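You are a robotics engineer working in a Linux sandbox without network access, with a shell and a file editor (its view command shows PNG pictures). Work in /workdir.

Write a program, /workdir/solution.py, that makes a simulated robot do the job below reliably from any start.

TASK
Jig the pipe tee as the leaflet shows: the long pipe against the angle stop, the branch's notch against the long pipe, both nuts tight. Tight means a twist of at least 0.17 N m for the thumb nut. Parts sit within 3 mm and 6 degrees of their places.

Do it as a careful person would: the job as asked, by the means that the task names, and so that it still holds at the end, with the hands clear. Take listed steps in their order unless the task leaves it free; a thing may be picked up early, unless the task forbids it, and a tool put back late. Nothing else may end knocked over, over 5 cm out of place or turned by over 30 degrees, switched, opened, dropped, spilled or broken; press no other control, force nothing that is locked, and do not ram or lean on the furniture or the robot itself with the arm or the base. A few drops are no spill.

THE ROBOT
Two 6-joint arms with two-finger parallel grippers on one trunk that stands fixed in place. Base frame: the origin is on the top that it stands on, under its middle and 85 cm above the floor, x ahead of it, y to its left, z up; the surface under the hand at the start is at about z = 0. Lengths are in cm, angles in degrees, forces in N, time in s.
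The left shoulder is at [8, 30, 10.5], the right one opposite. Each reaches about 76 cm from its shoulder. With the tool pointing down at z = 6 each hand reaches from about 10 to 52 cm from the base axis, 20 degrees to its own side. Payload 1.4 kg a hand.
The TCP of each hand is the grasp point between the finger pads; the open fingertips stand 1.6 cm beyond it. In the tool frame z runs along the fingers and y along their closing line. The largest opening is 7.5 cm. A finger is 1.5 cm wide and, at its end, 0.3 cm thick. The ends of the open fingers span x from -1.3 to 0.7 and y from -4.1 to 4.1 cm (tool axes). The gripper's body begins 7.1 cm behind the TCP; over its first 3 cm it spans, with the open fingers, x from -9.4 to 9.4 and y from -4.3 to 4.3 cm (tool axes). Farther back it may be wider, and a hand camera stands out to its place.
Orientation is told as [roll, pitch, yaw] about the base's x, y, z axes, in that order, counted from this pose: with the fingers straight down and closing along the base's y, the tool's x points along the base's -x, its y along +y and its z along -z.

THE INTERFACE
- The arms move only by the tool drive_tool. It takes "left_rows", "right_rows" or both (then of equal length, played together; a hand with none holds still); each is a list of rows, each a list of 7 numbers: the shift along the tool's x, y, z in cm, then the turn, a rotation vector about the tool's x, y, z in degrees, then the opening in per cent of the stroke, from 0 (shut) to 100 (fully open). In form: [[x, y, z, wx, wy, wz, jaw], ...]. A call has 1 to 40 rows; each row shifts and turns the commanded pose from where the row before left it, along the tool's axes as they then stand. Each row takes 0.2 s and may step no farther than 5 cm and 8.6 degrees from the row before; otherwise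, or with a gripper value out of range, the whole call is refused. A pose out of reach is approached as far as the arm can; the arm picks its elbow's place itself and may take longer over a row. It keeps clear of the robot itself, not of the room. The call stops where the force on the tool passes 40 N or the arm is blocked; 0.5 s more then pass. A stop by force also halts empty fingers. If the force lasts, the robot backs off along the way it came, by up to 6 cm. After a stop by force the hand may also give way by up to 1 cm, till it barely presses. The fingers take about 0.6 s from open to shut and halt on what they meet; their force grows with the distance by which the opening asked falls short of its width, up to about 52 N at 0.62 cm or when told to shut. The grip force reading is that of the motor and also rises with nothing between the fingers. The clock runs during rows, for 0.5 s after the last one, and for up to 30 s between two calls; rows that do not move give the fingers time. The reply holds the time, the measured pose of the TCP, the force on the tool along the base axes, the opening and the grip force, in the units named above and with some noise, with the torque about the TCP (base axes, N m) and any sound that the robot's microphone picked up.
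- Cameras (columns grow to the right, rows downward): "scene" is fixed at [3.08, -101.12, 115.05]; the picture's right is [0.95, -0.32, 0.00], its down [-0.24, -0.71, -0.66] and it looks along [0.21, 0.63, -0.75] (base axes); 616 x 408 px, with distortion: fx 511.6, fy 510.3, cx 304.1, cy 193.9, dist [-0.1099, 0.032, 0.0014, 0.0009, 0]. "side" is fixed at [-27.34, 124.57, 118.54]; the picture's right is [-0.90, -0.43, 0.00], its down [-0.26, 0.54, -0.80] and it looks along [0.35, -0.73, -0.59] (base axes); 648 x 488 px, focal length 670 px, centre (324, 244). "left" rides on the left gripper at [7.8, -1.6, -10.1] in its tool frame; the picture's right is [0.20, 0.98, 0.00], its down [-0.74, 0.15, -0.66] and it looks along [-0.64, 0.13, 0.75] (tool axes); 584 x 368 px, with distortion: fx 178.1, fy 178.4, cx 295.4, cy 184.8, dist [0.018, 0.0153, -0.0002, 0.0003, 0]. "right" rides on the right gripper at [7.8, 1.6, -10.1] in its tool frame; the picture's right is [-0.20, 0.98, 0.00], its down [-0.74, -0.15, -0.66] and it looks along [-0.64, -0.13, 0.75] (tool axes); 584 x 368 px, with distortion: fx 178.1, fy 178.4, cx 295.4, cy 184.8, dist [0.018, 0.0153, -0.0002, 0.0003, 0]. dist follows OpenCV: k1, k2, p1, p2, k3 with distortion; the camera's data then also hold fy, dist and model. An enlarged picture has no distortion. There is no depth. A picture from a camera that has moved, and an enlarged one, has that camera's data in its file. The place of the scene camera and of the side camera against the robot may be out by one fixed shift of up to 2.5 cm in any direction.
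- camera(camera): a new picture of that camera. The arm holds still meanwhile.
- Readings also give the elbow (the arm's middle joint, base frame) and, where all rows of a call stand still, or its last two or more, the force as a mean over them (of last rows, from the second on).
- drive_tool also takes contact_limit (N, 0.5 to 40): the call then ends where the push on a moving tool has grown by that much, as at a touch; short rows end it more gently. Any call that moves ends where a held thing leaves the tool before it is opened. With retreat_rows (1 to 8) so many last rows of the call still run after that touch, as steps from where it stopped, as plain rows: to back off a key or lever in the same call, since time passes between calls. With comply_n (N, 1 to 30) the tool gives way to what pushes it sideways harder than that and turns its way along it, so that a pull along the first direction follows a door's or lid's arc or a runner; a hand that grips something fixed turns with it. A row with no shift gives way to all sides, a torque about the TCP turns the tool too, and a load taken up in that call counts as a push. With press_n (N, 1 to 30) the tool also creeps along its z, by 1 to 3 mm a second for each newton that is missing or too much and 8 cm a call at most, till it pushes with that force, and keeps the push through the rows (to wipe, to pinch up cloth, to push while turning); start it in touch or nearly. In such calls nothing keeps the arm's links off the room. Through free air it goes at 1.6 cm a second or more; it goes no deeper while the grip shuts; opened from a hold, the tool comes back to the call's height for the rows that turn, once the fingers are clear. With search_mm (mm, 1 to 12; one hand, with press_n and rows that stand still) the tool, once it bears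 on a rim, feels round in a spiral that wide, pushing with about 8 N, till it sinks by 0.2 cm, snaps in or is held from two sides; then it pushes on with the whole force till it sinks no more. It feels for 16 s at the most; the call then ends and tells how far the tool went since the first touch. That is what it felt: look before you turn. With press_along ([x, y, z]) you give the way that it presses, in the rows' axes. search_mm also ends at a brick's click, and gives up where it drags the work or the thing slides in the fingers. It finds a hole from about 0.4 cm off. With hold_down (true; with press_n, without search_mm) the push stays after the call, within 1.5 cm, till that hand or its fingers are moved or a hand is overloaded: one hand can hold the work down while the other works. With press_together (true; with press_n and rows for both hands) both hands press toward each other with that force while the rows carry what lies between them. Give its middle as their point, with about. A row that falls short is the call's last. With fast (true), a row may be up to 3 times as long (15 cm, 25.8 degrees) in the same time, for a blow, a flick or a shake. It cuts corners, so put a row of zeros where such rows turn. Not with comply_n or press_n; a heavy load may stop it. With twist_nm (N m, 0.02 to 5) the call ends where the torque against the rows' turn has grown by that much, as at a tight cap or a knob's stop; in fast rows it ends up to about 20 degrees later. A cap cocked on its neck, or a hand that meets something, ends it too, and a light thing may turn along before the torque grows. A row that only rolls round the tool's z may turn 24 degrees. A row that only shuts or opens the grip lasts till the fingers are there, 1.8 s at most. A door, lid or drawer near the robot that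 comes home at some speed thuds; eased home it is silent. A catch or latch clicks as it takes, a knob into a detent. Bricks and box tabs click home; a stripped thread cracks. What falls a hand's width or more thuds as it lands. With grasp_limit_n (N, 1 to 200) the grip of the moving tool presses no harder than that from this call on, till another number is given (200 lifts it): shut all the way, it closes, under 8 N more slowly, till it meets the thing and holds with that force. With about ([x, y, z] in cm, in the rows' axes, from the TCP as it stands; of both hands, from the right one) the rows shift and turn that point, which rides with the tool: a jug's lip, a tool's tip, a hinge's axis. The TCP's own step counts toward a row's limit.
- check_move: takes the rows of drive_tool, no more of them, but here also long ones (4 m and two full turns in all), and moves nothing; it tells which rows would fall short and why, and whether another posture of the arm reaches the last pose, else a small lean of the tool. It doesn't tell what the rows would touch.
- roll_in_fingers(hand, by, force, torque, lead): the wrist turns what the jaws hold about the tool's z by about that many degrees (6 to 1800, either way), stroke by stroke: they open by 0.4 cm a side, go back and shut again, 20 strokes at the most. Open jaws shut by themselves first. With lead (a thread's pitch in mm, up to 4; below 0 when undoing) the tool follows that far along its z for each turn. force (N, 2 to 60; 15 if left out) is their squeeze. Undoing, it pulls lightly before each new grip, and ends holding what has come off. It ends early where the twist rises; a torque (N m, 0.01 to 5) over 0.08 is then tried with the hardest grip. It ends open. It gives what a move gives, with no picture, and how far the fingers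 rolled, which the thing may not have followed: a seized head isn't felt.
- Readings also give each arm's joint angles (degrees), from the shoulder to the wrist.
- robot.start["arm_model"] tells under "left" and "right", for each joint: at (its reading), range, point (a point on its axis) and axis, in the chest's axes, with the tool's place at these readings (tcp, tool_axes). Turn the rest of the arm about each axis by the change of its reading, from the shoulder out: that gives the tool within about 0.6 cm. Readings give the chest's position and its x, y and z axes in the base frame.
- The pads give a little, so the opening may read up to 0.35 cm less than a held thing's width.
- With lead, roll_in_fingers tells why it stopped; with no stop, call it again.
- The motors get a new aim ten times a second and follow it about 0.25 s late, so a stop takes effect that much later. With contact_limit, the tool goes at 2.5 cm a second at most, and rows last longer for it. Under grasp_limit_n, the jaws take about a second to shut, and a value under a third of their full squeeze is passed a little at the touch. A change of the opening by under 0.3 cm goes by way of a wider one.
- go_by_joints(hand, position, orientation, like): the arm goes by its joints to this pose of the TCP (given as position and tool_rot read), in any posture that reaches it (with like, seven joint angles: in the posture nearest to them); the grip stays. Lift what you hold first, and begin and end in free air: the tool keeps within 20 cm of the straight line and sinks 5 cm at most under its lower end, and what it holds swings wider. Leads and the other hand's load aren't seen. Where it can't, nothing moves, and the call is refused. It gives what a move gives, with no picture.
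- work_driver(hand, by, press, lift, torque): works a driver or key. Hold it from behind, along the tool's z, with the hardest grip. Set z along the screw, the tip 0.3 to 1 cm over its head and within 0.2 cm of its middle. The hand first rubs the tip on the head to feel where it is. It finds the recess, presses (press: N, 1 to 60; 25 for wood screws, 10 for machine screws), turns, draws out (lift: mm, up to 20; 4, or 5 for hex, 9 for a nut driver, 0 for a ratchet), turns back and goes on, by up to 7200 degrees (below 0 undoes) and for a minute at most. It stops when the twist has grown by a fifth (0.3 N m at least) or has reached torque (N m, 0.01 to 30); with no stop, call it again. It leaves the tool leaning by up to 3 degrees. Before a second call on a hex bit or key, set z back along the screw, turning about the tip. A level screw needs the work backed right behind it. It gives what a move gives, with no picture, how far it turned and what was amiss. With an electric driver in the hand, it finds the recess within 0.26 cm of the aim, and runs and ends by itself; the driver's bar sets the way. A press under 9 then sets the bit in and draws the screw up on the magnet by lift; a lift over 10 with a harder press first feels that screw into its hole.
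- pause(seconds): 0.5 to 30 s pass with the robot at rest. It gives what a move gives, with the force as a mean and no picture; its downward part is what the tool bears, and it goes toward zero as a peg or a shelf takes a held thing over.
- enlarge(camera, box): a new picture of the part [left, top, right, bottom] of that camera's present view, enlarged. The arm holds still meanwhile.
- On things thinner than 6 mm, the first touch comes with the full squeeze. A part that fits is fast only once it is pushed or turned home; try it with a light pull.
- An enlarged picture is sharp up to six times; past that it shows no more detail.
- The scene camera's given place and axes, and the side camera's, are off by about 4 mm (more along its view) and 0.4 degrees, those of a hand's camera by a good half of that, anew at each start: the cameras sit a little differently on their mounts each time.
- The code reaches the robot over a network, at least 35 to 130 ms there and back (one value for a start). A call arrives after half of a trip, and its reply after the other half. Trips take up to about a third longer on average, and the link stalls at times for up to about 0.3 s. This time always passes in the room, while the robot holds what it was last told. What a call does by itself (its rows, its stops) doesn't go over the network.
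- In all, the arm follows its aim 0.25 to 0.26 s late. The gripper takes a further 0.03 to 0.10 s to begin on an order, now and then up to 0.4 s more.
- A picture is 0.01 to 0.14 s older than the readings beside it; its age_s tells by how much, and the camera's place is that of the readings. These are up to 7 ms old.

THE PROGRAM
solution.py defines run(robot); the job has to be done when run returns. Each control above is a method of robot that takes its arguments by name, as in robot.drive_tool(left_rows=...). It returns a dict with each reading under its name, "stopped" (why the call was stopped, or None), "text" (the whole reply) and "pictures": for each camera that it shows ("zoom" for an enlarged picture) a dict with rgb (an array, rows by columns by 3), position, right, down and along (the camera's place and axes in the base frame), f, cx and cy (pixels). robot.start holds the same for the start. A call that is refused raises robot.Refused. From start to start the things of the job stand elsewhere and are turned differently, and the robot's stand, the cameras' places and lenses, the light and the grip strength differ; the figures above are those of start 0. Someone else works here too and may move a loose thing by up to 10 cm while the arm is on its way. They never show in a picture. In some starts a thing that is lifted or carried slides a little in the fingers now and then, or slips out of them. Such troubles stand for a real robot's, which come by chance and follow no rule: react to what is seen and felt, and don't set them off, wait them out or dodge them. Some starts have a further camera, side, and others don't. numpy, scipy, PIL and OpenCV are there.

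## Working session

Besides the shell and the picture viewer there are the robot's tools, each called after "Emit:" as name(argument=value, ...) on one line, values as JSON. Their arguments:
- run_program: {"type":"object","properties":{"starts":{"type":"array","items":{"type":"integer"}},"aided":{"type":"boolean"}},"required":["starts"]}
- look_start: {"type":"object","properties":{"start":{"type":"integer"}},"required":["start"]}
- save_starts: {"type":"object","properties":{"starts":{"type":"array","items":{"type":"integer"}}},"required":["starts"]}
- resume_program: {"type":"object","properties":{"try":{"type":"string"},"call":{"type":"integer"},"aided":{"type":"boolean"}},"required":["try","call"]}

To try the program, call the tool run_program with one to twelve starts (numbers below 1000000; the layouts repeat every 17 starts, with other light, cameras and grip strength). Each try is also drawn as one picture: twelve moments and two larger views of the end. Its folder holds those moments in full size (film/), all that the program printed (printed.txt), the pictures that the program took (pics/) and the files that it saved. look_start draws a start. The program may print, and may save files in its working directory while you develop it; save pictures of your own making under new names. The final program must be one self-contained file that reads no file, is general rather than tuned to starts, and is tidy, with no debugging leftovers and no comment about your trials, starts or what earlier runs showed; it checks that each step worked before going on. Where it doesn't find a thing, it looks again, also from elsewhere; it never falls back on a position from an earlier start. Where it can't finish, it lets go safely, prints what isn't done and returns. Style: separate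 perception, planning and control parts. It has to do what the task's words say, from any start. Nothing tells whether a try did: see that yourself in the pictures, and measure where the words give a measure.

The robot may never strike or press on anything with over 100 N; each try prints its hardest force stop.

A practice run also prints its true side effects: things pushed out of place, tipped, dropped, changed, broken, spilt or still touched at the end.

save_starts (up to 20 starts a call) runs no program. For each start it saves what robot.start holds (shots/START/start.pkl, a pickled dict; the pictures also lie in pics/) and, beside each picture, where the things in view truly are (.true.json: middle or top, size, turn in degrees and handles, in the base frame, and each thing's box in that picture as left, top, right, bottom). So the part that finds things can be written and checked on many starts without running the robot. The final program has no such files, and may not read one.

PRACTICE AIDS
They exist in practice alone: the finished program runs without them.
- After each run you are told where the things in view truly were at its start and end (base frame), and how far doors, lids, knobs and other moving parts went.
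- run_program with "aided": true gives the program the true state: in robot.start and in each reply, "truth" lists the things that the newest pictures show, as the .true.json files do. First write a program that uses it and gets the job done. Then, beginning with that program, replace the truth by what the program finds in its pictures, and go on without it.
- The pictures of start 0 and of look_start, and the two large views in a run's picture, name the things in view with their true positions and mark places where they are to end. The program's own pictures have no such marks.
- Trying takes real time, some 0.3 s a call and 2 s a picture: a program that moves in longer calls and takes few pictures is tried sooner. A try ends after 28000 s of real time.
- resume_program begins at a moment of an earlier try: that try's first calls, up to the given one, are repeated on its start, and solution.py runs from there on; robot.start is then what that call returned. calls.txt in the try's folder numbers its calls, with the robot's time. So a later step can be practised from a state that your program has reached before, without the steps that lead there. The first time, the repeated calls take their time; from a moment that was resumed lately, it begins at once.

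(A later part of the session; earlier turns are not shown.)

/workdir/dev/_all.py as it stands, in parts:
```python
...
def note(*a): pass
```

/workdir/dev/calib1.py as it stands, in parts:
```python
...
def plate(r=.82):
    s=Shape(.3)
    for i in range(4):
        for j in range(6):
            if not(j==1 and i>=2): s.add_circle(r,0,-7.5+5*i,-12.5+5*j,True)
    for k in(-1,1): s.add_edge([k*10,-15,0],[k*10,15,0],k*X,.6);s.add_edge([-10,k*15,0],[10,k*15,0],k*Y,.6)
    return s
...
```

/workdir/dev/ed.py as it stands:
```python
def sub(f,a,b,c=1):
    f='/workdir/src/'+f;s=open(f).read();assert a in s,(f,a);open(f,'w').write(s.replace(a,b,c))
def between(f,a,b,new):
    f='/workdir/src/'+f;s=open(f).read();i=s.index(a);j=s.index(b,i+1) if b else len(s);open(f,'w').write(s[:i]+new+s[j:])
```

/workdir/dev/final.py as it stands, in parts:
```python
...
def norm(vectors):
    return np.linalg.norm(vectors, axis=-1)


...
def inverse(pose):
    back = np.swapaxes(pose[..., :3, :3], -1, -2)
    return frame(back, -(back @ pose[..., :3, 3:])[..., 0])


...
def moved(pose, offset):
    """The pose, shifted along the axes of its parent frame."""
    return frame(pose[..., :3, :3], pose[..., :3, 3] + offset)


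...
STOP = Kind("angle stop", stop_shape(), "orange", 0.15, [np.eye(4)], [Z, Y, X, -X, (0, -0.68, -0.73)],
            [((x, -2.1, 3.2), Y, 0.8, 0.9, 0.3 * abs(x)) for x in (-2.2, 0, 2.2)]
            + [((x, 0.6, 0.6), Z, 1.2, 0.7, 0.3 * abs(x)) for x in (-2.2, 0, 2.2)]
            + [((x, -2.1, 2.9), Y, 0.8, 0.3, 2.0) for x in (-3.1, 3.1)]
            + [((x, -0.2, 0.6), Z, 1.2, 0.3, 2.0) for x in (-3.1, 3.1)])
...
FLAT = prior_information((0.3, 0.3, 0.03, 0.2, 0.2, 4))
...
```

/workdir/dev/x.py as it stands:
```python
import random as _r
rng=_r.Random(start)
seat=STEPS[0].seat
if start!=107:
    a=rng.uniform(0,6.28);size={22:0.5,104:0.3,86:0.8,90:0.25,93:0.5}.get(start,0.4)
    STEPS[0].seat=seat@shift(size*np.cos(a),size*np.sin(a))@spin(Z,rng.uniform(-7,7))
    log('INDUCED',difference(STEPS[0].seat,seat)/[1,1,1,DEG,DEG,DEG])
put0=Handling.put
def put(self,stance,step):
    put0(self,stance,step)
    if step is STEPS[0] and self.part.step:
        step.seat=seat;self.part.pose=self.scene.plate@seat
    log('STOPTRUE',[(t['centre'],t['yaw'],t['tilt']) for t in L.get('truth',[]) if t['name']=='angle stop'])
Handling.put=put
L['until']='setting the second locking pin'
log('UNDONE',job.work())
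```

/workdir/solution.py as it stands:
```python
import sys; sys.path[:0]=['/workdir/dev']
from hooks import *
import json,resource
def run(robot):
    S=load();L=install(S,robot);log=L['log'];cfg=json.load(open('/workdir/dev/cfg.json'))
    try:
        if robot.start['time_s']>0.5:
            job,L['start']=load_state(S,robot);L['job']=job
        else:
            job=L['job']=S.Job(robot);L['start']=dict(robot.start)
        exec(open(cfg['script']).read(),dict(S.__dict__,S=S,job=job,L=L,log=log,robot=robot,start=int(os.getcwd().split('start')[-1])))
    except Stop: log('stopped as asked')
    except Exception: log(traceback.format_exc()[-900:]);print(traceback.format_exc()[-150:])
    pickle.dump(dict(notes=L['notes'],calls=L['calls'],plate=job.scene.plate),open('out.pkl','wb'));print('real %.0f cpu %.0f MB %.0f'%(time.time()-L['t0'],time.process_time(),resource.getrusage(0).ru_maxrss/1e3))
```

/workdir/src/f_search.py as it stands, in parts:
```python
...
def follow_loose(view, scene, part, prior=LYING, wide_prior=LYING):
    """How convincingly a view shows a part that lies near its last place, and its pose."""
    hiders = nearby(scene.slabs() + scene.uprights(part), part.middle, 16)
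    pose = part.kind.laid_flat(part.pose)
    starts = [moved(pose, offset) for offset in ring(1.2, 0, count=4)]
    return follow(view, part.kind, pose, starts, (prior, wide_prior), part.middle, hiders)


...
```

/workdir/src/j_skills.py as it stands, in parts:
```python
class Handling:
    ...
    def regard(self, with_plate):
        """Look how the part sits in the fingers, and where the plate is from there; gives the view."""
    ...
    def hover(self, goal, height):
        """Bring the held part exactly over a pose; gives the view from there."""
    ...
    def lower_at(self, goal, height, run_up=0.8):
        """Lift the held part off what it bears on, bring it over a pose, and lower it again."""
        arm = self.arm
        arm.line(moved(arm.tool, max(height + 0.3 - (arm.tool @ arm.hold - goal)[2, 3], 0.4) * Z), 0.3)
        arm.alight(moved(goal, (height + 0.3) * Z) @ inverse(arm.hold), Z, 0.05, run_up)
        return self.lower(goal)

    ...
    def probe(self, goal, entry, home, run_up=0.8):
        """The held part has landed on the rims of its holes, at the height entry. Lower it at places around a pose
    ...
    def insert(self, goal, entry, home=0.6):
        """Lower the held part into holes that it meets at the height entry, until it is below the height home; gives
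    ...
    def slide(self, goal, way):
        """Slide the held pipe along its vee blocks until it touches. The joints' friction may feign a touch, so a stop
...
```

```bash
cd /workdir && for s in 107 22 104 86 90 93; do echo == $s; grep "INDUCED\|stop's hole\|lowered\|gauge\|STOPTRUE\|trouble\|put " runs/032_start$s/log.txt | sed 's/np.float64//g; s/  */ /g; s/ [0-9]*r\]/]/; s/\(lowered -*[0-9]\.[0-9][0-9]\)[0-9]*/\1/' | cut -c1-110; done
```

```text
== 107
[90 192s] put [ 0.01 -0.06 -0.18 -0.1 -0.53 -0.23]
[90 192s] STOPTRUE [([25.2, 22.0, 5.3], 93.0, 0)]
[107 220s] trouble the angle stop has slipped out of the fingers
[138 268s] lowered 0.22
[142 272s] put [-0.06 -0.07 -0.03 -0.19 -0.18 0.26]
[142 272s] STOPTRUE [([37.6, 33.2, 5.3], 0.0, 0)]
[158 299s] stop's hole 0.83 [ 0.05 0.08 -0. ]
[161 305s] lowered -0.12
[165 308s] put [-0.01 -0.01 -0.01 -0. 0. 0. ]
[165 308s] STOPTRUE [([37.5, 33.2, 5.3], 0.0, 0)]
[176 327s] trouble the locking pin has slipped out of the fingers
[211 385s] stop's hole 0.84 [0.03 0.08 0. ]
[213 389s] lowered -0.15
[217 393s] put [ 0.01 -0. -0.02 0.07 0.01 -0. ]
[217 393s] STOPTRUE [([37.5, 33.1, 5.3], 0.0, 0)]
== 22
[0 0s] INDUCED [ 0.48 -0.13 0. 0. 0. -5.03]
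[89 190s] put [-0.01 -0.06 -0.2 0.02 -0.68 0.02]
[89 190s] STOPTRUE [([25.3, 22.0, 5.3], 93.0, 0)]
[109 220s] lowered -0.03
[113 224s] put [-0.08 0.02 -0. -0.04 -0.11 0.05]
[113 224s] STOPTRUE [([38.0, 33.0, 5.3], -5.0, 0)]
[129 249s] stop's hole 0.76 [ 0.54 -0.37 0. ]
[137 259s] lowered 1.36
[144 268s] lowered 1.34
[152 279s] lowered -0.07
[156 283s] put [-0.01 -0.02 -0.02 -0.02 -0.02 0. ]
[156 283s] STOPTRUE [([37.6, 33.1, 5.3], 1.0, 0)]
[173 310s] stop's hole 0.79 [ 0.05 -0.01 0. ]
[175 314s] lowered 1.21
[183 324s] lowered -0.00
[187 328s] put [ 0. 0. -0.02 0.04 0.01 -0. ]
[187 328s] STOPTRUE [([37.6, 33.1, 5.3], 1.0, 0)]
== 104
[0 0s] INDUCED [ 0.29 -0.08 0. 0. 0. 5.21]
[80 164s] lowered -0.06
[84 168s] put [ 0.02 -0.07 -0.02 -0.08 -0.11 0.07]
[84 168s] STOPTRUE [([37.8, 13.1, 5.3], 5.0, 0)]
[112 207s] stop's hole 0.79 [ 0.27 0.22 -0. ]
[121 217s] lowered 1.29
[128 226s] lowered 1.28
[135 235s] lowered 1.29
[142 244s] lowered 1.22
[149 252s] lowered 1.25
[156 261s] lowered 1.21
[164 271s] lowered 1.25
[171 280s] lowered 1.21
[178 289s] lowered 1.24
[185 298s] lowered 1.23
[189 303s] lowered 1.22
[196 311s] lowered 1.22
[196 311s] trouble the locking pin does not go home
[212 333s] put [ 0.12 -0.05 -0.03 0.04 -0.09 -0.03]
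[212 333s] STOPTRUE [([37.5, 13.1, 5.3], 8.0, 0)]
[229 364s] stop's hole 0.78 [-0.08 0.37 -0. ]
[241 378s] lowered 1.14
[247 386s] lowered -0.24
[251 390s] put [ 0. 0. 0. -0.06 0.02 0. ]
[251 390s] STOPTRUE [([37.6, 12.9, 5.3], 4.0, 0)]
[267 416s] stop's hole 0.86 [ 0.02 -0.4 0. ]
[276 428s] lowered 1.61
[283 437s] lowered 1.61
[290 446s] lowered 1.48
[297 454s] lowered 1.45
[304 463s] lowered 1.50
[310 470s] lowered 1.47
[317 480s] lowered 0.22
[321 483s] put [ 0.03 -0.02 -0.01 -0.01 0.14 -0. ]
[321 483s] STOPTRUE [([37.5, 13.1, 5.3], 0.0, 0)]
== 86
[0 0s] INDUCED [ 0.2 -0.77 0. 0. 0. -6.57]
[163 374s] lowered -0.08
[167 377s] put [ 0.01 0.02 0. -0.14 -0.04 0.18]
[167 377s] STOPTRUE [([37.6, 17.3, 5.3], -7.0, 0)]
[185 400s] stop's hole 0.70 [ 0.18 -1.07 0. ]
[192 409s] lowered 2.18
[192 409s] gauge [-0.06 0.25 -0.41]
[196 415s] lowered 1.47
[204 426s] lowered 0.10
[208 430s] put [ 0.03 0. -0.02 -0.03 0.15 0. ]
[208 430s] STOPTRUE [([37.5, 17.9, 5.3], 3.0, 0)]
[224 452s] stop's hole 0.79 [-0.05 -0.37 0. ]
[230 460s] lowered 1.29
[237 469s] lowered 1.32
[244 479s] lowered -0.08
[248 483s] put [ 0.03 -0.03 -0.03 0.11 0.01 0. ]
[248 483s] STOPTRUE [([37.5, 18.1, 5.3], 0.0, 0)]
== 90
[0 0s] INDUCED [ 0.07 0.24 0. 0. 0. -5.7 ]
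[109 240s] put [-0.03 -0.04 -0.15 -0.12 -0.39 0.09]
[109 240s] STOPTRUE [([25.3, 22.0, 5.3], 93.0, 0)]
[131 272s] lowered -0.04
[135 276s] put [ 0.05 -0.08 -0. -0.31 -0.08 0.13]
[135 276s] STOPTRUE [([37.5, 33.4, 5.3], -6.0, 0)]
[152 303s] stop's hole 0.56 [-0.03 0.08 0. ]
[154 307s] lowered -0.08
[158 311s] put [ 0. -0.01 -0.02 -0.02 0.02 0. ]
[158 311s] STOPTRUE [([37.5, 33.4, 5.3], -6.0, 0)]
[173 335s] stop's hole 0.48 [0.02 0.58 0. ]
[180 345s] lowered 1.56
[187 354s] lowered 0.20
[191 358s] put [ 0.01 0.01 -0.02 -0.03 -0.05 0. ]
[191 358s] STOPTRUE [([37.5, 33.0, 5.3], 0.0, 0)]
== 93
[0 0s] INDUCED [ 0.43 -0.26 0. 0. 0. -0.08]
[96 219s] lowered 0.04
[100 223s] put [-0.07 0. -0.04 -0.08 0.03 -0.02]
[100 223s] STOPTRUE [([38.0, 2.9, 5.3], 0.0, 0)]
[115 241s] stop's hole 0.76 [ 0.5 -0.27 0. ]
[125 254s] lowered 1.23
[132 263s] lowered -0.25
[136 266s] put [-0. -0.01 -0.02 -0.06 0.08 0. ]
[136 266s] STOPTRUE [([37.6, 3.0, 5.3], 4.0, 0)]
[156 300s] stop's hole 0.80 [ 0.02 -0.35 0. ]
[162 307s] lowered 1.28
[169 316s] lowered 1.30
[176 325s] lowered -0.15
[180 329s] put [-0. -0.03 -0.03 -0.08 0.05 -0. ]
[180 329s] STOPTRUE [([37.5, 3.1, 5.3], 1.0, 0)]
```

```bash
cd /workdir && W=150 dev/lt 032_start104 196 226 'plate \|STATE' | head -50; echo ...; W=150 dev/lt 032_start104 305 335 'STATE'| head -40
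```

```text
[103 196s] alight [0.12 0.09 0.05 0.34 -0.04 0.1 ]
[104 197s] alight [0.03 0.11 -0.11 0.35 0.05 0.18]
[105 199s] alight [0.06 0.08 -0.11 -0.16 -0.02 0.23]
[106 201s] alight [-0.04 0.04 -0.19 -0.15 0.08 0.12]
[107 201s] 0.69 locking pin sup 0.70 n 126 [40.01 11.49 5.06] d [0.01 0.02 0.01] [0.03 -0.1 -0. ]
 err [-0.02 0.04 -0.14] true [7.6 12.5 5. ] yaw 114.0 tilt 1
[107 201s] hover [-0.09 -0.05 -0.16 -0.22 0.22 0.08]
[108 202s] alight [0. -0.09 0.11 -0.13 -0.07 -0.18]
[109 204s] alight [-0.08 -0.12 0.02 -0.02 0.22 -0.23]
[110 206s] alight [0.11 -0.06 0.12 -0.03 0.02 -0.1 ]
[111 207s] alight [-0.04 -0.05 0. -0.02 0.01 0.1 ]
[112 207s] 0.71 locking pin sup 0.71 n 122 [39.96 11.47 4.91] d [-0. 0. 0.01] [-0.04 -0.04 0. ]
 err [0.03 0.04 -0.09] true [7.5 12.5 4.8] yaw 114.0 tilt 1
[112 207s] hover [-0.03 -0.04 -0.01 0.04 0.02 0.05]
[112 207s] 0.79 angle stop sup 0.81 n 191 [37.7 11.48 3. ] d [0.28 0.01 0. ] [-0.01 0.15 4.92]
 err [0.02 0.02 0. ] true [5.3 12.1 2.3] yaw 5.0 tilt 0
[112 207s] stop's hole 0.79 [0.27 0.22 -0. ]
[114 209s] 0.74 locking pin sup 0.75 n 124 [40.13 11.58 6.36] d [-0.01 -0. 0. ] [-0.04 0.05 -0. ]
 err [-0.01 0.06 -0.14] true [7.7 12.6 6.3] yaw 114.0 tilt 1
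[114 209s] hover [0.07 0.07 -1.46 0.15 0.09 0.08]
[115 210s] alight [0.06 0.02 -0.11 0.04 -0. 0.01]
[116 210s] 0.72 locking pin sup 0.73 n 124 [40.11 11.6 5.06] d [-0. -0.01 0. ] [-0.1 -0.04 0. ]
 err [-0.02 0.08 -0.14] true [7.7 12.6 5. ] yaw 114.0 tilt 1
[116 210s] hover [0.08 0.06 -0.16 0.18 -0.04 0.03]
[117 212s] alight [0.14 0.13 -0.01 -0.04 -0.22 0.17]
[118 214s] alight [0.01 0. -0.04 -0.03 -0.23 -0.03]
[119 214s] 0.75 locking pin sup 0.76 n 124 [40.19 11.63 4.94] d [0. -0. -0.] [-0.02 -0.03 0. ]
 err [-0.03 0.1 -0.06] true [7.8 12.6 4.8] yaw 114.0 tilt 0
[119 214s] hover [0.01 0.03 -0.04 0.01 -0.18 -0.02]
[120 216s] feel 1.65 [-1.1 -0.6 -1. ] True
[121 217s] feel 1.64 [-1. 0.1 0.1] True
[121 217s] lowered 1.2924285736372496
[123 220s] alight [-0.22 -0.09 -0.03 -0.5 0.46 0.21]
[124 221s] alight [-0.17 -0.06 0.03 -0.43 0.59 -0.31]
[125 222s] alight [-0.21 -0.11 -0.1 -0.42 0.47 -0.2 ]
[126 224s] alight [-0.15 -0.07 0.06 -0.42 0.57 -0.11]
[127 225s] feel 1.64 [-1.2 0.5 -1.2] True
[128 226s] feel 1.63 [-0.3 0.4 -0.6] True
[128 226s] lowered 1.2847161199643693
...
[191 305s] alight [0.01 -0.19 0.03 -0.34 0.28 -0.07]
[192 306s] alight [-0.01 -0.13 -0.11 -0.54 0.3 0.04]
[193 308s] alight [-0.06 -0.17 -0.05 -0.56 -0.1 -0.09]
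[194 309s] alight [-0. -0.04 0.01 -0.47 0.21 -0.15]
[195 310s] feel 1.60 [-1. 0.5 -0.9] True
[196 311s] feel 1.58 [-1. 0.9 0.7] True
[196 311s] lowered 1.2271048050220006
[196 311s] trouble the locking pin does not go home
[198 315s] step setting the first locking pin
[198 315s] route locking pin 3.1 [('l', 0.0, 0), ('l', 0.0, 0), ('l', 0.0, 0), ('l', 0.0, 0)]
[200 320s] plate left sup 0.72 n 167 [0.12 0.01 -0.35] [1.5 -1.14 0.1 ]
[200 320s] 0.72 free locking pin sup 0.73 n 112 [24.22 -0.49 5.6 ] d [0.41 0.28 0.12] [3.31 -4.75 -0.02]
 err [0.25 0.01 -0.02] true [-8.5 0.1 5.4] yaw 62.0 tilt 6
[200 320s] hover [-0.71 -0.47 -1.8 -3.9 5.3 -0.12]
[201 322s] alight [0.12 -0.1 -0.01 -0.33 0.28 0.11]
[202 324s] alight [0.07 -0.01 0.09 -0.13 -0.19 -0. ]
[203 324s] plate left sup 0.74 n 123 [-0.14 -0.07 -0.21] [-0.04 -0.83 -0.11]
[203 324s] 0.67 locking pin sup 0.68 n 112 [23.32 -1.03 3.7 ] d [-0. -0. 0.] [-0.04 -0.02 0. ]
 err [0.23 0.05 -0.1 ] true [-9.1 -0.3 3.6] yaw 62.0 tilt 0
[203 324s] hover [0.19 0.07 0.1 0.04 -0.3 0.1 ]
[204 326s] alight [0.01 0.08 -0.08 0.21 -0.19 -0.06]
[205 327s] alight [0.06 -0.02 0.1 0.23 -0.07 0.13]
[206 327s] plate left sup 0.75 n 124 [-0.02 0. -0.23] [-0.04 -0.86 0.03]
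[206 327s] 0.66 locking pin sup 0.68 n 107 [23.47 -0.96 3.67] d [0.01 0.01 0.01] [-0.01 0.01 -0. ]
 err [0.17 0.03 -0.03] true [-8.9 -0.2 3.5] yaw 62.0 tilt 0
[206 327s] hover [0.04 -0. 0.13 0.22 -0.09 0.09]
[207 328s] feel 0.32 [0.3 0.4 -0.4] False
[208 330s] feel 0.28 [0.6 0.1 1.8] True
[212 333s] plate left sup 0.83 n 208 [0.06 0.03 0.09] [0.09 -0.03 0.31]
[212 333s] 0.70 locking pin sup 0.74 n 186 [23.39 -0.91 3.03] d [0.02 0.03 0.1 ] [-0.04 0.09 -0. ]
 err [0.08 0.07 0.03] true [-8.9 -0.2 2.8] yaw 62.0 tilt 0
[212 333s] put [0.12 -0.05 -0.03 0.04 -0.09 -0.03]
[212 333s] STOPTRUE [[37.5, 13.1, 5.3], 8.0, 0)]
[212 333s] step setting the first locking pin
[212 333s] route locking pin 0.1 [('l', 0.0, 0), ('l', 0.0, 0)]
```

```bash
cd /workdir/dev && cat > e11.py <<'EOF'
from ed import *
between('j_skills.py','    def pin(self','    def slide(self','''    def hole_offset(self, view, goal):
        """How far a view shows the stop's hole for a pin to be off the plate's: the stop lies loose until pinned."""
        stop = next(part for part in self.scene.parts if part.kind is STOP)
        merit, pose = follow_loose(view, self.scene, stop, FLAT, FLAT)
        note("stop's hole", "%.2f" % merit, (pose @ inverse(stop.pose) @ goal - goal)[:2, 3])
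        return (pose @ inverse(stop.pose) @ goal - goal)[:3, 3] * [1, 1, 0] * (merit > STOP.convincing)

    def pin(self, goal, entry, view):
        """Put the held pin into the stop's hole, and draw the stop along by it until the pin sinks into the plate."""
        arm, offset, aim = self.arm, self.hole_offset(view, goal), goal
        if norm(offset) > 0.15:
            aim = moved(goal, offset)
            self.hover(aim, entry + 0.7)
        height = self.insert(aim, entry, entry - 0.7)
        for _ in range(3):
            if height > 0.6:
                offset = self.hole_offset(self.regard(True), goal)
                aim = moved(goal, (arm.tool @ arm.hold - goal)[:3, 3] * [1, 1, 0] - offset)
                height = self.lower_at(aim, height, 0.5)
                note("lowered", height)
        if height > 0.6:
            self.probe(aim, height, 0.6, 0.5)

''')
EOF
python e11.py && cd .. && python dev/build.py
```

```text
2842 lines
```

Emit:
run_program(starts=[22,104,93,90,37], aided=true)

```text
start 22: the program ran to its end; ended at 324 s after 182 calls; force stops 0; side effects: none; picture: runs/033_start22/film.png
truly, at the start (base frame, cm): vee block middle [38.3, 55.7, 3.0], turned -86.0 degrees; vee block middle [32.4, 63.8, 2.1], turned 4.0 degrees; vee block middle [26.3, 54.9, 3.0], turned -86.0 degrees; angle stop middle [19.9, 54.4, 4.4], turned -86.0 degrees; locking pin middle [21.8, 61.1, 2.8], turned -178.0 degrees; locking pin middle [19.3, 34.2, 2.8], turned 65.0 degrees; long pipe middle [33.8, -3.1, 3.3], turned -93.0 degrees; notched branch pipe middle [39.3, -12.9, 3.3], turned -93.0 degrees; bridge clamp middle [19.9, -9.1, 1.8], turned -144.0 degrees; thumb nut middle [26.1, 47.2, 2.9], turned 73.0 degrees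; thumb nut middle [19.9, 44.5, 2.9], turned -169.0 degrees; gas nozzle middle [51.3, -32.8, 2.7], turned -30.0 degrees; steel test strip middle [28.0, -34.0, 0.3], turned -87.0 degrees; emergency stop knob middle [9.0, 83.4, 8.2], slid to 0.0 (shut 0.0, open 0.7); pipe board middle [33.6, -8.2, 1.2], turned -93.0 degrees; steel test strip middle [27.5, -50.0, 0.3], turned -95.0 degrees
truly, at the end (base frame, cm): vee block middle [38.3, 55.7, 3.0], turned -86.0 degrees; vee block middle [32.4, 63.8, 2.1], turned 4.0 degrees; vee block middle [26.3, 54.9, 3.0], turned -86.0 degrees; angle stop middle [37.5, 33.1, 5.3], turned 0.0 degrees; locking pin middle [35.0, 33.5, 4.4], turned -29.0 degrees; locking pin middle [40.0, 33.5, 4.4], turned 169.0 degrees; long pipe middle [33.8, -3.1, 3.3], turned -93.0 degrees; notched branch pipe middle [39.3, -12.9, 3.3], turned -93.0 degrees; bridge clamp middle [19.9, -9.1, 1.8], turned -144.0 degrees; thumb nut middle [26.1, 47.2, 2.9], turned 73.0 degrees; thumb nut middle [19.9, 44.5, 2.9], turned -169.0 degrees; fixture plate middle [32.5, 21.0, 5.3], turned -90.0 degrees; tooling board middle [30.1, 50.6, 1.1], turned -86.0 degrees; knurled fixture pin middle [55.0, 25.0, 0.9], turned -90.0 degrees; flat fixture stop middle [55.0, 22.8, 0.6], turned -90.0 degrees; knurled fixture pin middle [55.0, 20.0, 0.9], turned -19.0 degrees
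truly, parts that move: emergency stop knob slides from 0 (shut) to 7 (open) mm: 0 at the start, 0 to 0 on the way, 0 at the end; axis far button slides from 0 (shut) to 4 (open) mm: -0 at the start, -0 to -0 on the way, -0 at the end; torch trigger slides from 0 (shut) to 3 (open) mm: -0 at the start, -0 to -0 on the way, -0 at the end
real 470 cpu 61 MB 394

start 104: the program ran to its end; ended at 307 s after 188 calls; force stops 0; side effects: none; picture: runs/033_start104/film.png
truly, at the start (base frame, cm): vee block middle [39.6, 34.2, 3.0], turned -90.0 degrees; vee block middle [33.6, 34.2, 3.0], turned -90.0 degrees; vee block middle [27.6, 34.3, 3.0], turned -90.0 degrees; angle stop middle [21.2, 34.3, 4.4], turned -90.0 degrees; locking pin middle [35.3, 40.7, 2.8], turned 10.0 degrees; locking pin middle [24.0, 42.8, 2.8], turned 177.0 degrees; long pipe middle [27.2, -25.0, 3.3], turned -80.0 degrees; notched branch pipe middle [34.6, -33.4, 3.3], turned -80.0 degrees; bridge clamp middle [32.3, -41.5, 1.8], turned -39.0 degrees; thumb nut middle [36.9, 25.7, 2.9], turned 166.0 degrees; thumb nut middle [20.2, 21.1, 2.9], turned -73.0 degrees; pipe board middle [28.1, -30.0, 1.2], turned -80.0 degrees; emergency stop knob middle [9.0, 63.4, 8.2], slid to 0.0 (shut 0.0, open 0.7); tooling board middle [31.1, 29.7, 1.1], turned -90.0 degrees; axis far button middle [3.5, 71.2, 6.0], slid to -0.0 (shut 0.0, open 0.4); gas nozzle middle [51.3, -52.8, 2.7], turned -30.0 degrees
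truly, at the end (base frame, cm): vee block middle [39.6, 34.2, 3.0], turned -90.0 degrees; vee block middle [33.6, 34.2, 3.0], turned -90.0 degrees; vee block middle [27.6, 34.3, 3.0], turned -90.0 degrees; angle stop middle [37.5, 13.1, 5.3], turned 1.0 degrees; locking pin middle [40.0, 13.5, 4.4], turned 127.0 degrees; locking pin middle [35.0, 13.5, 4.4], turned -33.0 degrees; long pipe middle [27.2, -25.0, 3.3], turned -80.0 degrees; notched branch pipe middle [34.6, -33.4, 3.3], turned -80.0 degrees; bridge clamp middle [32.3, -41.5, 1.8], turned -39.0 degrees; thumb nut middle [37.0, 25.7, 2.9], turned 166.0 degrees; thumb nut middle [20.2, 21.1, 2.9], turned -73.0 degrees; fixture plate middle [32.5, 1.0, 5.3], turned -90.0 degrees; tooling board middle [31.1, 29.7, 1.1], turned -90.0 degrees; knurled fixture pin middle [55.0, 5.0, 0.9], turned -90.0 degrees; flat fixture stop middle [55.0, 2.8, 0.6], turned -90.0 degrees; knurled fixture pin middle [55.0, 0.0, 0.9], turned -19.0 degrees
truly, parts that move: emergency stop knob slides from 0 (shut) to 7 (open) mm: 0 at the start, 0 to 0 on the way, 0 at the end; axis far button slides from 0 (shut) to 4 (open) mm: -0 at the start, -0 to -0 on the way, -0 at the end; axis home button slides from 0 (shut) to 4 (open) mm: -0 at the start, -0 to -0 on the way, -0 at the end; axis carriage slides from 0 (shut) to 1300 (open) mm: 0 at the start, 0 to 0 on the way, 0 at the end
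real 475 cpu 61 MB 400

start 93: the program ran to its end; ended at 343 s after 185 calls; force stops 0; side effects: none; picture: runs/033_start93/film.png
truly, at the start (base frame, cm): vee block middle [37.7, 36.4, 1.4], turned 172.0 degrees; vee block middle [35.0, 26.0, 3.0], turned -90.0 degrees; vee block middle [27.2, 33.6, 2.1], turned -177.0 degrees; angle stop middle [22.6, 26.0, 4.4], turned -90.0 degrees; locking pin middle [34.3, 10.2, 2.8], turned 8.0 degrees; locking pin middle [19.3, 9.3, 2.8], turned -154.0 degrees; long pipe middle [34.0, -33.7, 3.3], turned -88.0 degrees; notched branch pipe middle [40.2, -43.0, 3.3], turned -88.0 degrees; bridge clamp middle [20.7, -42.8, 1.8], turned 36.0 degrees; thumb nut middle [31.0, 18.1, 2.9], turned -158.0 degrees; thumb nut middle [23.1, 17.4, 2.9], turned -139.0 degrees; pipe board middle [34.2, -38.8, 1.2], turned -88.0 degrees; tooling board middle [32.5, 21.5, 1.1], turned -90.0 degrees; hollow metal block middle [59.2, -20.9, 5.6], turned -90.0 degrees; fixture plate middle [32.5, -9.0, 5.3], turned -90.0 degrees; steel base plate middle [59.4, -20.8, 0.4], turned -90.0 degrees
truly, at the end (base frame, cm): vee block middle [37.7, 36.4, 1.4], turned 172.0 degrees; vee block middle [35.0, 26.0, 3.0], turned -90.0 degrees; vee block middle [27.2, 33.6, 2.1], turned -177.0 degrees; angle stop middle [37.5, 3.1, 5.3], turned 1.0 degrees; locking pin middle [40.0, 3.5, 4.4], turned -132.0 degrees; locking pin middle [35.0, 3.5, 4.4], turned 9.0 degrees; long pipe middle [34.0, -33.7, 3.3], turned -88.0 degrees; notched branch pipe middle [40.2, -43.0, 3.3], turned -88.0 degrees; bridge clamp middle [20.7, -42.8, 1.8], turned 36.0 degrees; thumb nut middle [31.0, 18.1, 2.9], turned -158.0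 degrees; thumb nut middle [23.1, 17.4, 2.9], turned -139.0 degrees; fixture plate middle [32.5, -9.0, 5.3], turned -90.0 degrees; tooling board middle [32.5, 21.5, 1.1], turned -90.0 degrees; knurled fixture pin middle [55.0, -5.0, 0.9], turned -90.0 degrees; flat fixture stop middle [55.0, -7.2, 0.6], turned -90.0 degrees; knurled fixture pin middle [55.0, -10.0, 0.9], turned -19.0 degrees
truly, parts that move: axis carriage slides from 0 (shut) to 1300 (open) mm: 0 at the start, 0 to 0 on the way, 0 at the end; emergency stop knob slides from 0 (shut) to 7 (open) mm: 0 at the start, 0 to 0 on the way, 0 at the end; axis far button slides from 0 (shut) to 4 (open) mm: -0 at the start, -0 to -0 on the way, -0 at the end; axis home button slides from 0 (shut) to 4 (open) mm: -0 at the start, -0 to -0 on the way, -0 at the end
real 498 cpu 86 MB 387

start 90: the program ran to its end; ended at 363 s after 193 calls; force stops 0; side effects: none; picture: runs/033_start90/film.png
truly, at the start (base frame, cm): vee block middle [38.3, 55.7, 3.0], turned -86.0 degrees; vee block middle [32.4, 63.8, 2.1], turned 4.0 degrees; vee block middle [26.3, 54.9, 3.0], turned -86.0 degrees; angle stop middle [19.9, 54.4, 4.4], turned -86.0 degrees; locking pin middle [21.8, 61.1, 2.8], turned -178.0 degrees; locking pin middle [19.3, 34.2, 2.8], turned 65.0 degrees; long pipe middle [33.8, -3.1, 3.3], turned -93.0 degrees; notched branch pipe middle [39.3, -12.9, 3.3], turned -93.0 degrees; bridge clamp middle [19.9, -9.1, 1.8], turned -144.0 degrees; thumb nut middle [26.1, 47.2, 2.9], turned 73.0 degrees; thumb nut middle [19.9, 44.5, 2.9], turned -169.0 degrees; gas nozzle middle [51.3, -32.8, 2.7], turned -30.0 degrees; steel test strip middle [28.0, -34.0, 0.3],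 turned -87.0 degrees; emergency stop knob middle [9.0, 83.4, 8.2], slid to 0.0 (shut 0.0, open 0.7); pipe board middle [33.6, -8.2, 1.2], turned -93.0 degrees; steel test strip middle [27.5, -50.0, 0.3], turned -95.0 degrees
truly, at the end (base frame, cm): vee block middle [38.3, 55.7, 3.0], turned -86.0 degrees; vee block middle [32.4, 63.8, 2.1], turned 4.0 degrees; vee block middle [26.3, 54.9, 3.0], turned -86.0 degrees; angle stop middle [37.5, 33.1, 5.3], turned 0.0 degrees; locking pin middle [35.0, 33.5, 4.4], turned -29.0 degrees; locking pin middle [40.0, 33.5, 4.4], turned -171.0 degrees; long pipe middle [33.8, -3.1, 3.3], turned -93.0 degrees; notched branch pipe middle [39.3, -12.9, 3.3], turned -93.0 degrees; bridge clamp middle [19.9, -9.1, 1.8], turned -144.0 degrees; thumb nut middle [26.1, 47.2, 2.9], turned 73.0 degrees; thumb nut middle [19.9, 44.5, 2.9], turned -169.0 degrees; fixture plate middle [32.5, 21.0, 5.3], turned -90.0 degrees; tooling board middle [30.1, 50.6, 1.1], turned -86.0 degrees; knurled fixture pin middle [55.0, 25.0, 0.9], turned -90.0 degrees; flat fixture stop middle [55.0, 22.8, 0.6], turned -90.0 degrees; knurled fixture pin middle [55.0, 20.0, 0.9], turned -19.0 degrees
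truly, parts that move: emergency stop knob slides from 0 (shut) to 7 (open) mm: 0 at the start, 0 to 0 on the way, 0 at the end; axis far button slides from 0 (shut) to 4 (open) mm: -0 at the start, -0 to -0 on the way, -0 at the end; torch trigger slides from 0 (shut) to 3 (open) mm: -0 at the start, -0 to -0 on the way, -0 at the end
real 498 cpu 79 MB 377

start 37: the program ran to its end; ended at 284 s after 158 calls; force stops 0; side effects: none; picture: runs/033_start37/film.png
truly, at the start (base frame, cm): vee block middle [38.3, 22.7, 3.0], turned -107.0 degrees; vee block middle [32.5, 24.5, 3.0], turned -107.0 degrees; vee block middle [26.8, 26.2, 3.0], turned -107.0 degrees; angle stop middle [20.6, 28.0, 4.4], turned -107.0 degrees; locking pin middle [35.2, 12.7, 3.2], turned -107.0 degrees; locking pin middle [29.5, 14.4, 3.2], turned -107.0 degrees; long pipe middle [32.0, -37.3, 3.3], turned -97.0 degrees; notched branch pipe middle [36.7, -47.4, 3.3], turned -97.0 degrees; bridge clamp middle [19.3, -47.7, 2.6], turned -77.0 degrees; thumb nut middle [23.9, 13.9, 2.9], turned 66.0 degrees; thumb nut middle [17.5, 21.4, 2.9], turned 20.0 degrees; tooling board middle [28.8, 20.9, 1.1], turned -107.0 degrees; pipe board middle [31.4, -42.3, 1.2], turned -97.0 degrees; hollow metal block middle [59.2, -20.9, 5.6], turned -90.0 degrees; fixture plate middle [32.5, -9.0, 5.3], turned -90.0 degrees; steel base plate middle [59.4, -20.8, 0.4], turned -90.0 degrees
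truly, at the end (base frame, cm): vee block middle [38.3, 22.7, 3.0], turned -107.0 degrees; vee block middle [32.5, 24.5, 3.0], turned -107.0 degrees; vee block middle [26.8, 26.2, 3.0], turned -107.0 degrees; angle stop middle [37.4, 3.1, 5.3], turned -1.0 degrees; locking pin middle [40.0, 3.5, 4.4], turned -77.0 degrees; locking pin middle [35.0, 3.5, 4.4], turned 119.0 degrees; long pipe middle [32.0, -37.3, 3.3], turned -97.0 degrees; notched branch pipe middle [36.7, -47.4, 3.3], turned -97.0 degrees; bridge clamp middle [19.3, -47.7, 2.6], turned -77.0 degrees; thumb nut middle [23.9, 13.9, 2.9], turned 66.0 degrees; thumb nut middle [17.5, 21.4, 2.9], turned 20.0 degrees; fixture plate middle [32.5, -9.0, 5.3], turned -90.0 degrees; tooling board middle [28.8, 20.9, 1.1], turned -107.0 degrees; pipe board middle [31.4, -42.3, 1.2], turned -97.0 degrees; knurled fixture pin middle [65.0, -5.0, 0.9], turned -53.0 degrees; flat fixture stop middle [65.0, -7.2, 0.6], turned -90.0 degrees
truly, parts that move: axis carriage slides from 0 (shut) to 1300 (open) mm: 0 at the start, 0 to 0 on the way, 0 at the end; emergency stop knob slides from 0 (shut) to 7 (open) mm: 0 at the start, 0 to 0 on the way, 0 at the end; axis far button slides from 0 (shut) to 4 (open) mm: -0 at the start, -0 to -0 on the way, -0 at the end; axis home button slides from 0 (shut) to 4 (open) mm: -0 at the start, -0 to -0 on the way, -0 at the end
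real 422 cpu 60 MB 383
```

```bash
cd /workdir; for s in 22 104 93 90 37; do echo == $s; grep "INDUCED\|stop's hole\|lowered\|gauge\|trouble" runs/033_start$s/log.txt | sed 's/np.float64//g; s/  */ /g; s/\[[0-9]* \([0-9]*s\) [0-9]*r\]/\1/; s/\(lowered -*[0-9]\.[0-9][0-9]\)[0-9]*/\1/' | cut -c1-80 | tr '\n' ';'; echo; done; grep -n "def pin" -A18 src/j_skills.py
```

```text
== 22
0s INDUCED [ 0.48 -0.13 0. 0. 0. -5.03];222s lowered -0.07;252s stop's hole 0.78 [ 0.5 -0.4];262s lowered 1.33;262s stop's hole 0.81 [ 0.49 -0.36];272s lowered 1.35;272s stop's hole 0.81 [ 0.24 -0.05];281s lowered -0.13;315s stop's hole 0.79 [ 0.05 -0.01];320s lowered 0.12;
== 104
0s INDUCED [ 0.29 -0.08 0. 0. 0. 5.21];176s lowered -0.00;204s stop's hole 0.79 [0.25 0.19];210s lowered 1.23;210s stop's hole 0.81 [0.26 0.18];220s lowered -0.18;266s stop's hole 0.82 [-0. -0.42];278s lowered 1.62;278s stop's hole 0.74 [ 0. -0.42];287s lowered 1.67;287s stop's hole 0.67 [ 0.03 -0.2 ];294s lowered 1.55;294s stop's hole 0.75 [ 0.03 -0.1 ];304s lowered 0.24;
== 93
0s INDUCED [ 0.43 -0.26 0. 0. 0. -0.08];222s lowered -0.01;258s stop's hole 0.70 [ 0.52 -0.29];268s lowered 1.21;268s stop's hole 0.77 [ 0.52 -0.31];276s lowered -0.20;312s stop's hole 0.81 [ 0.01 -0.41];320s lowered 1.41;320s stop's hole 0.81 [ 0.03 -0.39];329s lowered 1.44;329s stop's hole 0.80 [ 0.03 -0.33];339s lowered 0.06;
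== 90
0s INDUCED [ 0.07 0.24 0. 0. 0. -5.7 ];278s lowered 0.01;308s stop's hole 0.80 [0.09 0.04];312s lowered -0.14;339s stop's hole 0.46 [0.08 0.5 ];349s lowered 1.38;349s stop's hole 0.46 [0.09 0.49];359s lowered -0.02;
== 37
0s INDUCED [-0.17 -0.36 0. 0. 0. -5.72];181s lowered -0.04;207s stop's hole 0.56 [-0.16 -0.58];222s lowered 1.33;222s stop's hole 0.66 [-0.14 -0.6 ];232s lowered 1.43;232s stop's hole 0.59 [-0.17 -0.27];241s lowered -0.11;277s stop's hole 0.47 [-0.08 0.02];280s lowered -0.31;
203:    def pin(self, goal, entry, view):
204-        """Put the held pin into the stop's hole, and draw the stop along by it until the pin sinks into the plate."""
205-        arm, offset, aim = self.arm, self.hole_offset(view, goal), goal
206-        if norm(offset) > 0.15:
207-            aim = moved(goal, offset)
208-            self.hover(aim, entry + 0.7)
209-        height = self.insert(aim, entry, entry - 0.7)
210-        for _ in range(3):
211-            if height > 0.6:
212-                offset = self.hole_offset(self.regard(True), goal)
213-                aim = moved(goal, (arm.tool @ arm.hold - goal)[:3, 3] * [1, 1, 0] - offset)
214-                height = self.lower_at(aim, height, 0.5)
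215-                note("lowered", height)
216-        if height > 0.6:
217-            self.probe(aim, height, 0.6, 0.5)
218-
219-    def slide(self, goal, way):
220-        """Slide the held pipe along its vee blocks until it touches. The joints' friction may feign a touch, so a stop
221-        counts only if the next push gets no farther."""
```

```bash
cd /workdir && python - <<'EOF'
import sys; sys.path.insert(0,'dev')
from ed import *
sub('j_skills.py','''        for _ in range(3):
            if height > 0.6:''','''        for _ in range(5):
            if height > 0.6:''')
EOF
printf "undone=job.work();log('UNDONE',undone);job.withdraw()\n" > dev/x.py; echo '{"script":"/workdir/dev/x.py","troubles":9}' > dev/cfg.json
python dev/build.py /workdir/solution.py && head -40 solution.py && grep -n "note\|open(\|DEV" solution.py | head -20; python -c "import solution" ; rm -rf __pycache__; free -m; df -h . | tail -1; mkdir -p versions; cp solution.py versions/v1.py
```

```text
2842 lines
"""Jig a pipe tee on a fixture plate with two arms.

The parts of this file: geometry, models, perception, planning, control, and the job itself.
Lengths are in cm and angles in radians unless a name or comment says degrees. A pose is a 4 x 4 matrix.
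The world frame is the base frame, shifted so that the fixture plate stands where it was first seen.
"""
import collections
import copy
import functools
import itertools

import cv2
import numpy as np
from scipy import linalg, ndimage
from scipy.spatial import ConvexHull
from scipy.spatial.transform import Rotation

HANDS = ("left", "right")
X, Y, Z = np.eye(3)
DEG = np.pi / 180
TOOL_DOWN = np.diag([-1.0, 1.0, -1.0])


class Trouble(Exception):
    """Something did not go as planned; the step is to be tried afresh."""


class Lost(Trouble):
    """Parts are not, or may not be, where they were believed to be."""

    def __init__(self, *parts, how="is not where it was"):
        super().__init__(f"the {parts[0].kind.name} {how}")
        self.parts = parts


class Dropped(Lost):
    def __init__(self, part):
        super().__init__(part, how="has slipped out of the fingers")


2059:    def open(self, opening):
2208:        arm.open(stance.opening)
2246:        arm.open(0.05)
2364:        arm.open(opening)
2473:        arm.open(self.OPENING)
2504:        arm.open(self.OPENING)
2769:                    arm.open(arm.reading("opening") + 1.2)
               total        used        free      shared  buff/cache   available
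Mem:            3984         407        3468          13         364        3577
Swap:              0           0           0
/dev/vda        252G  8.7G   73G  11% /
```

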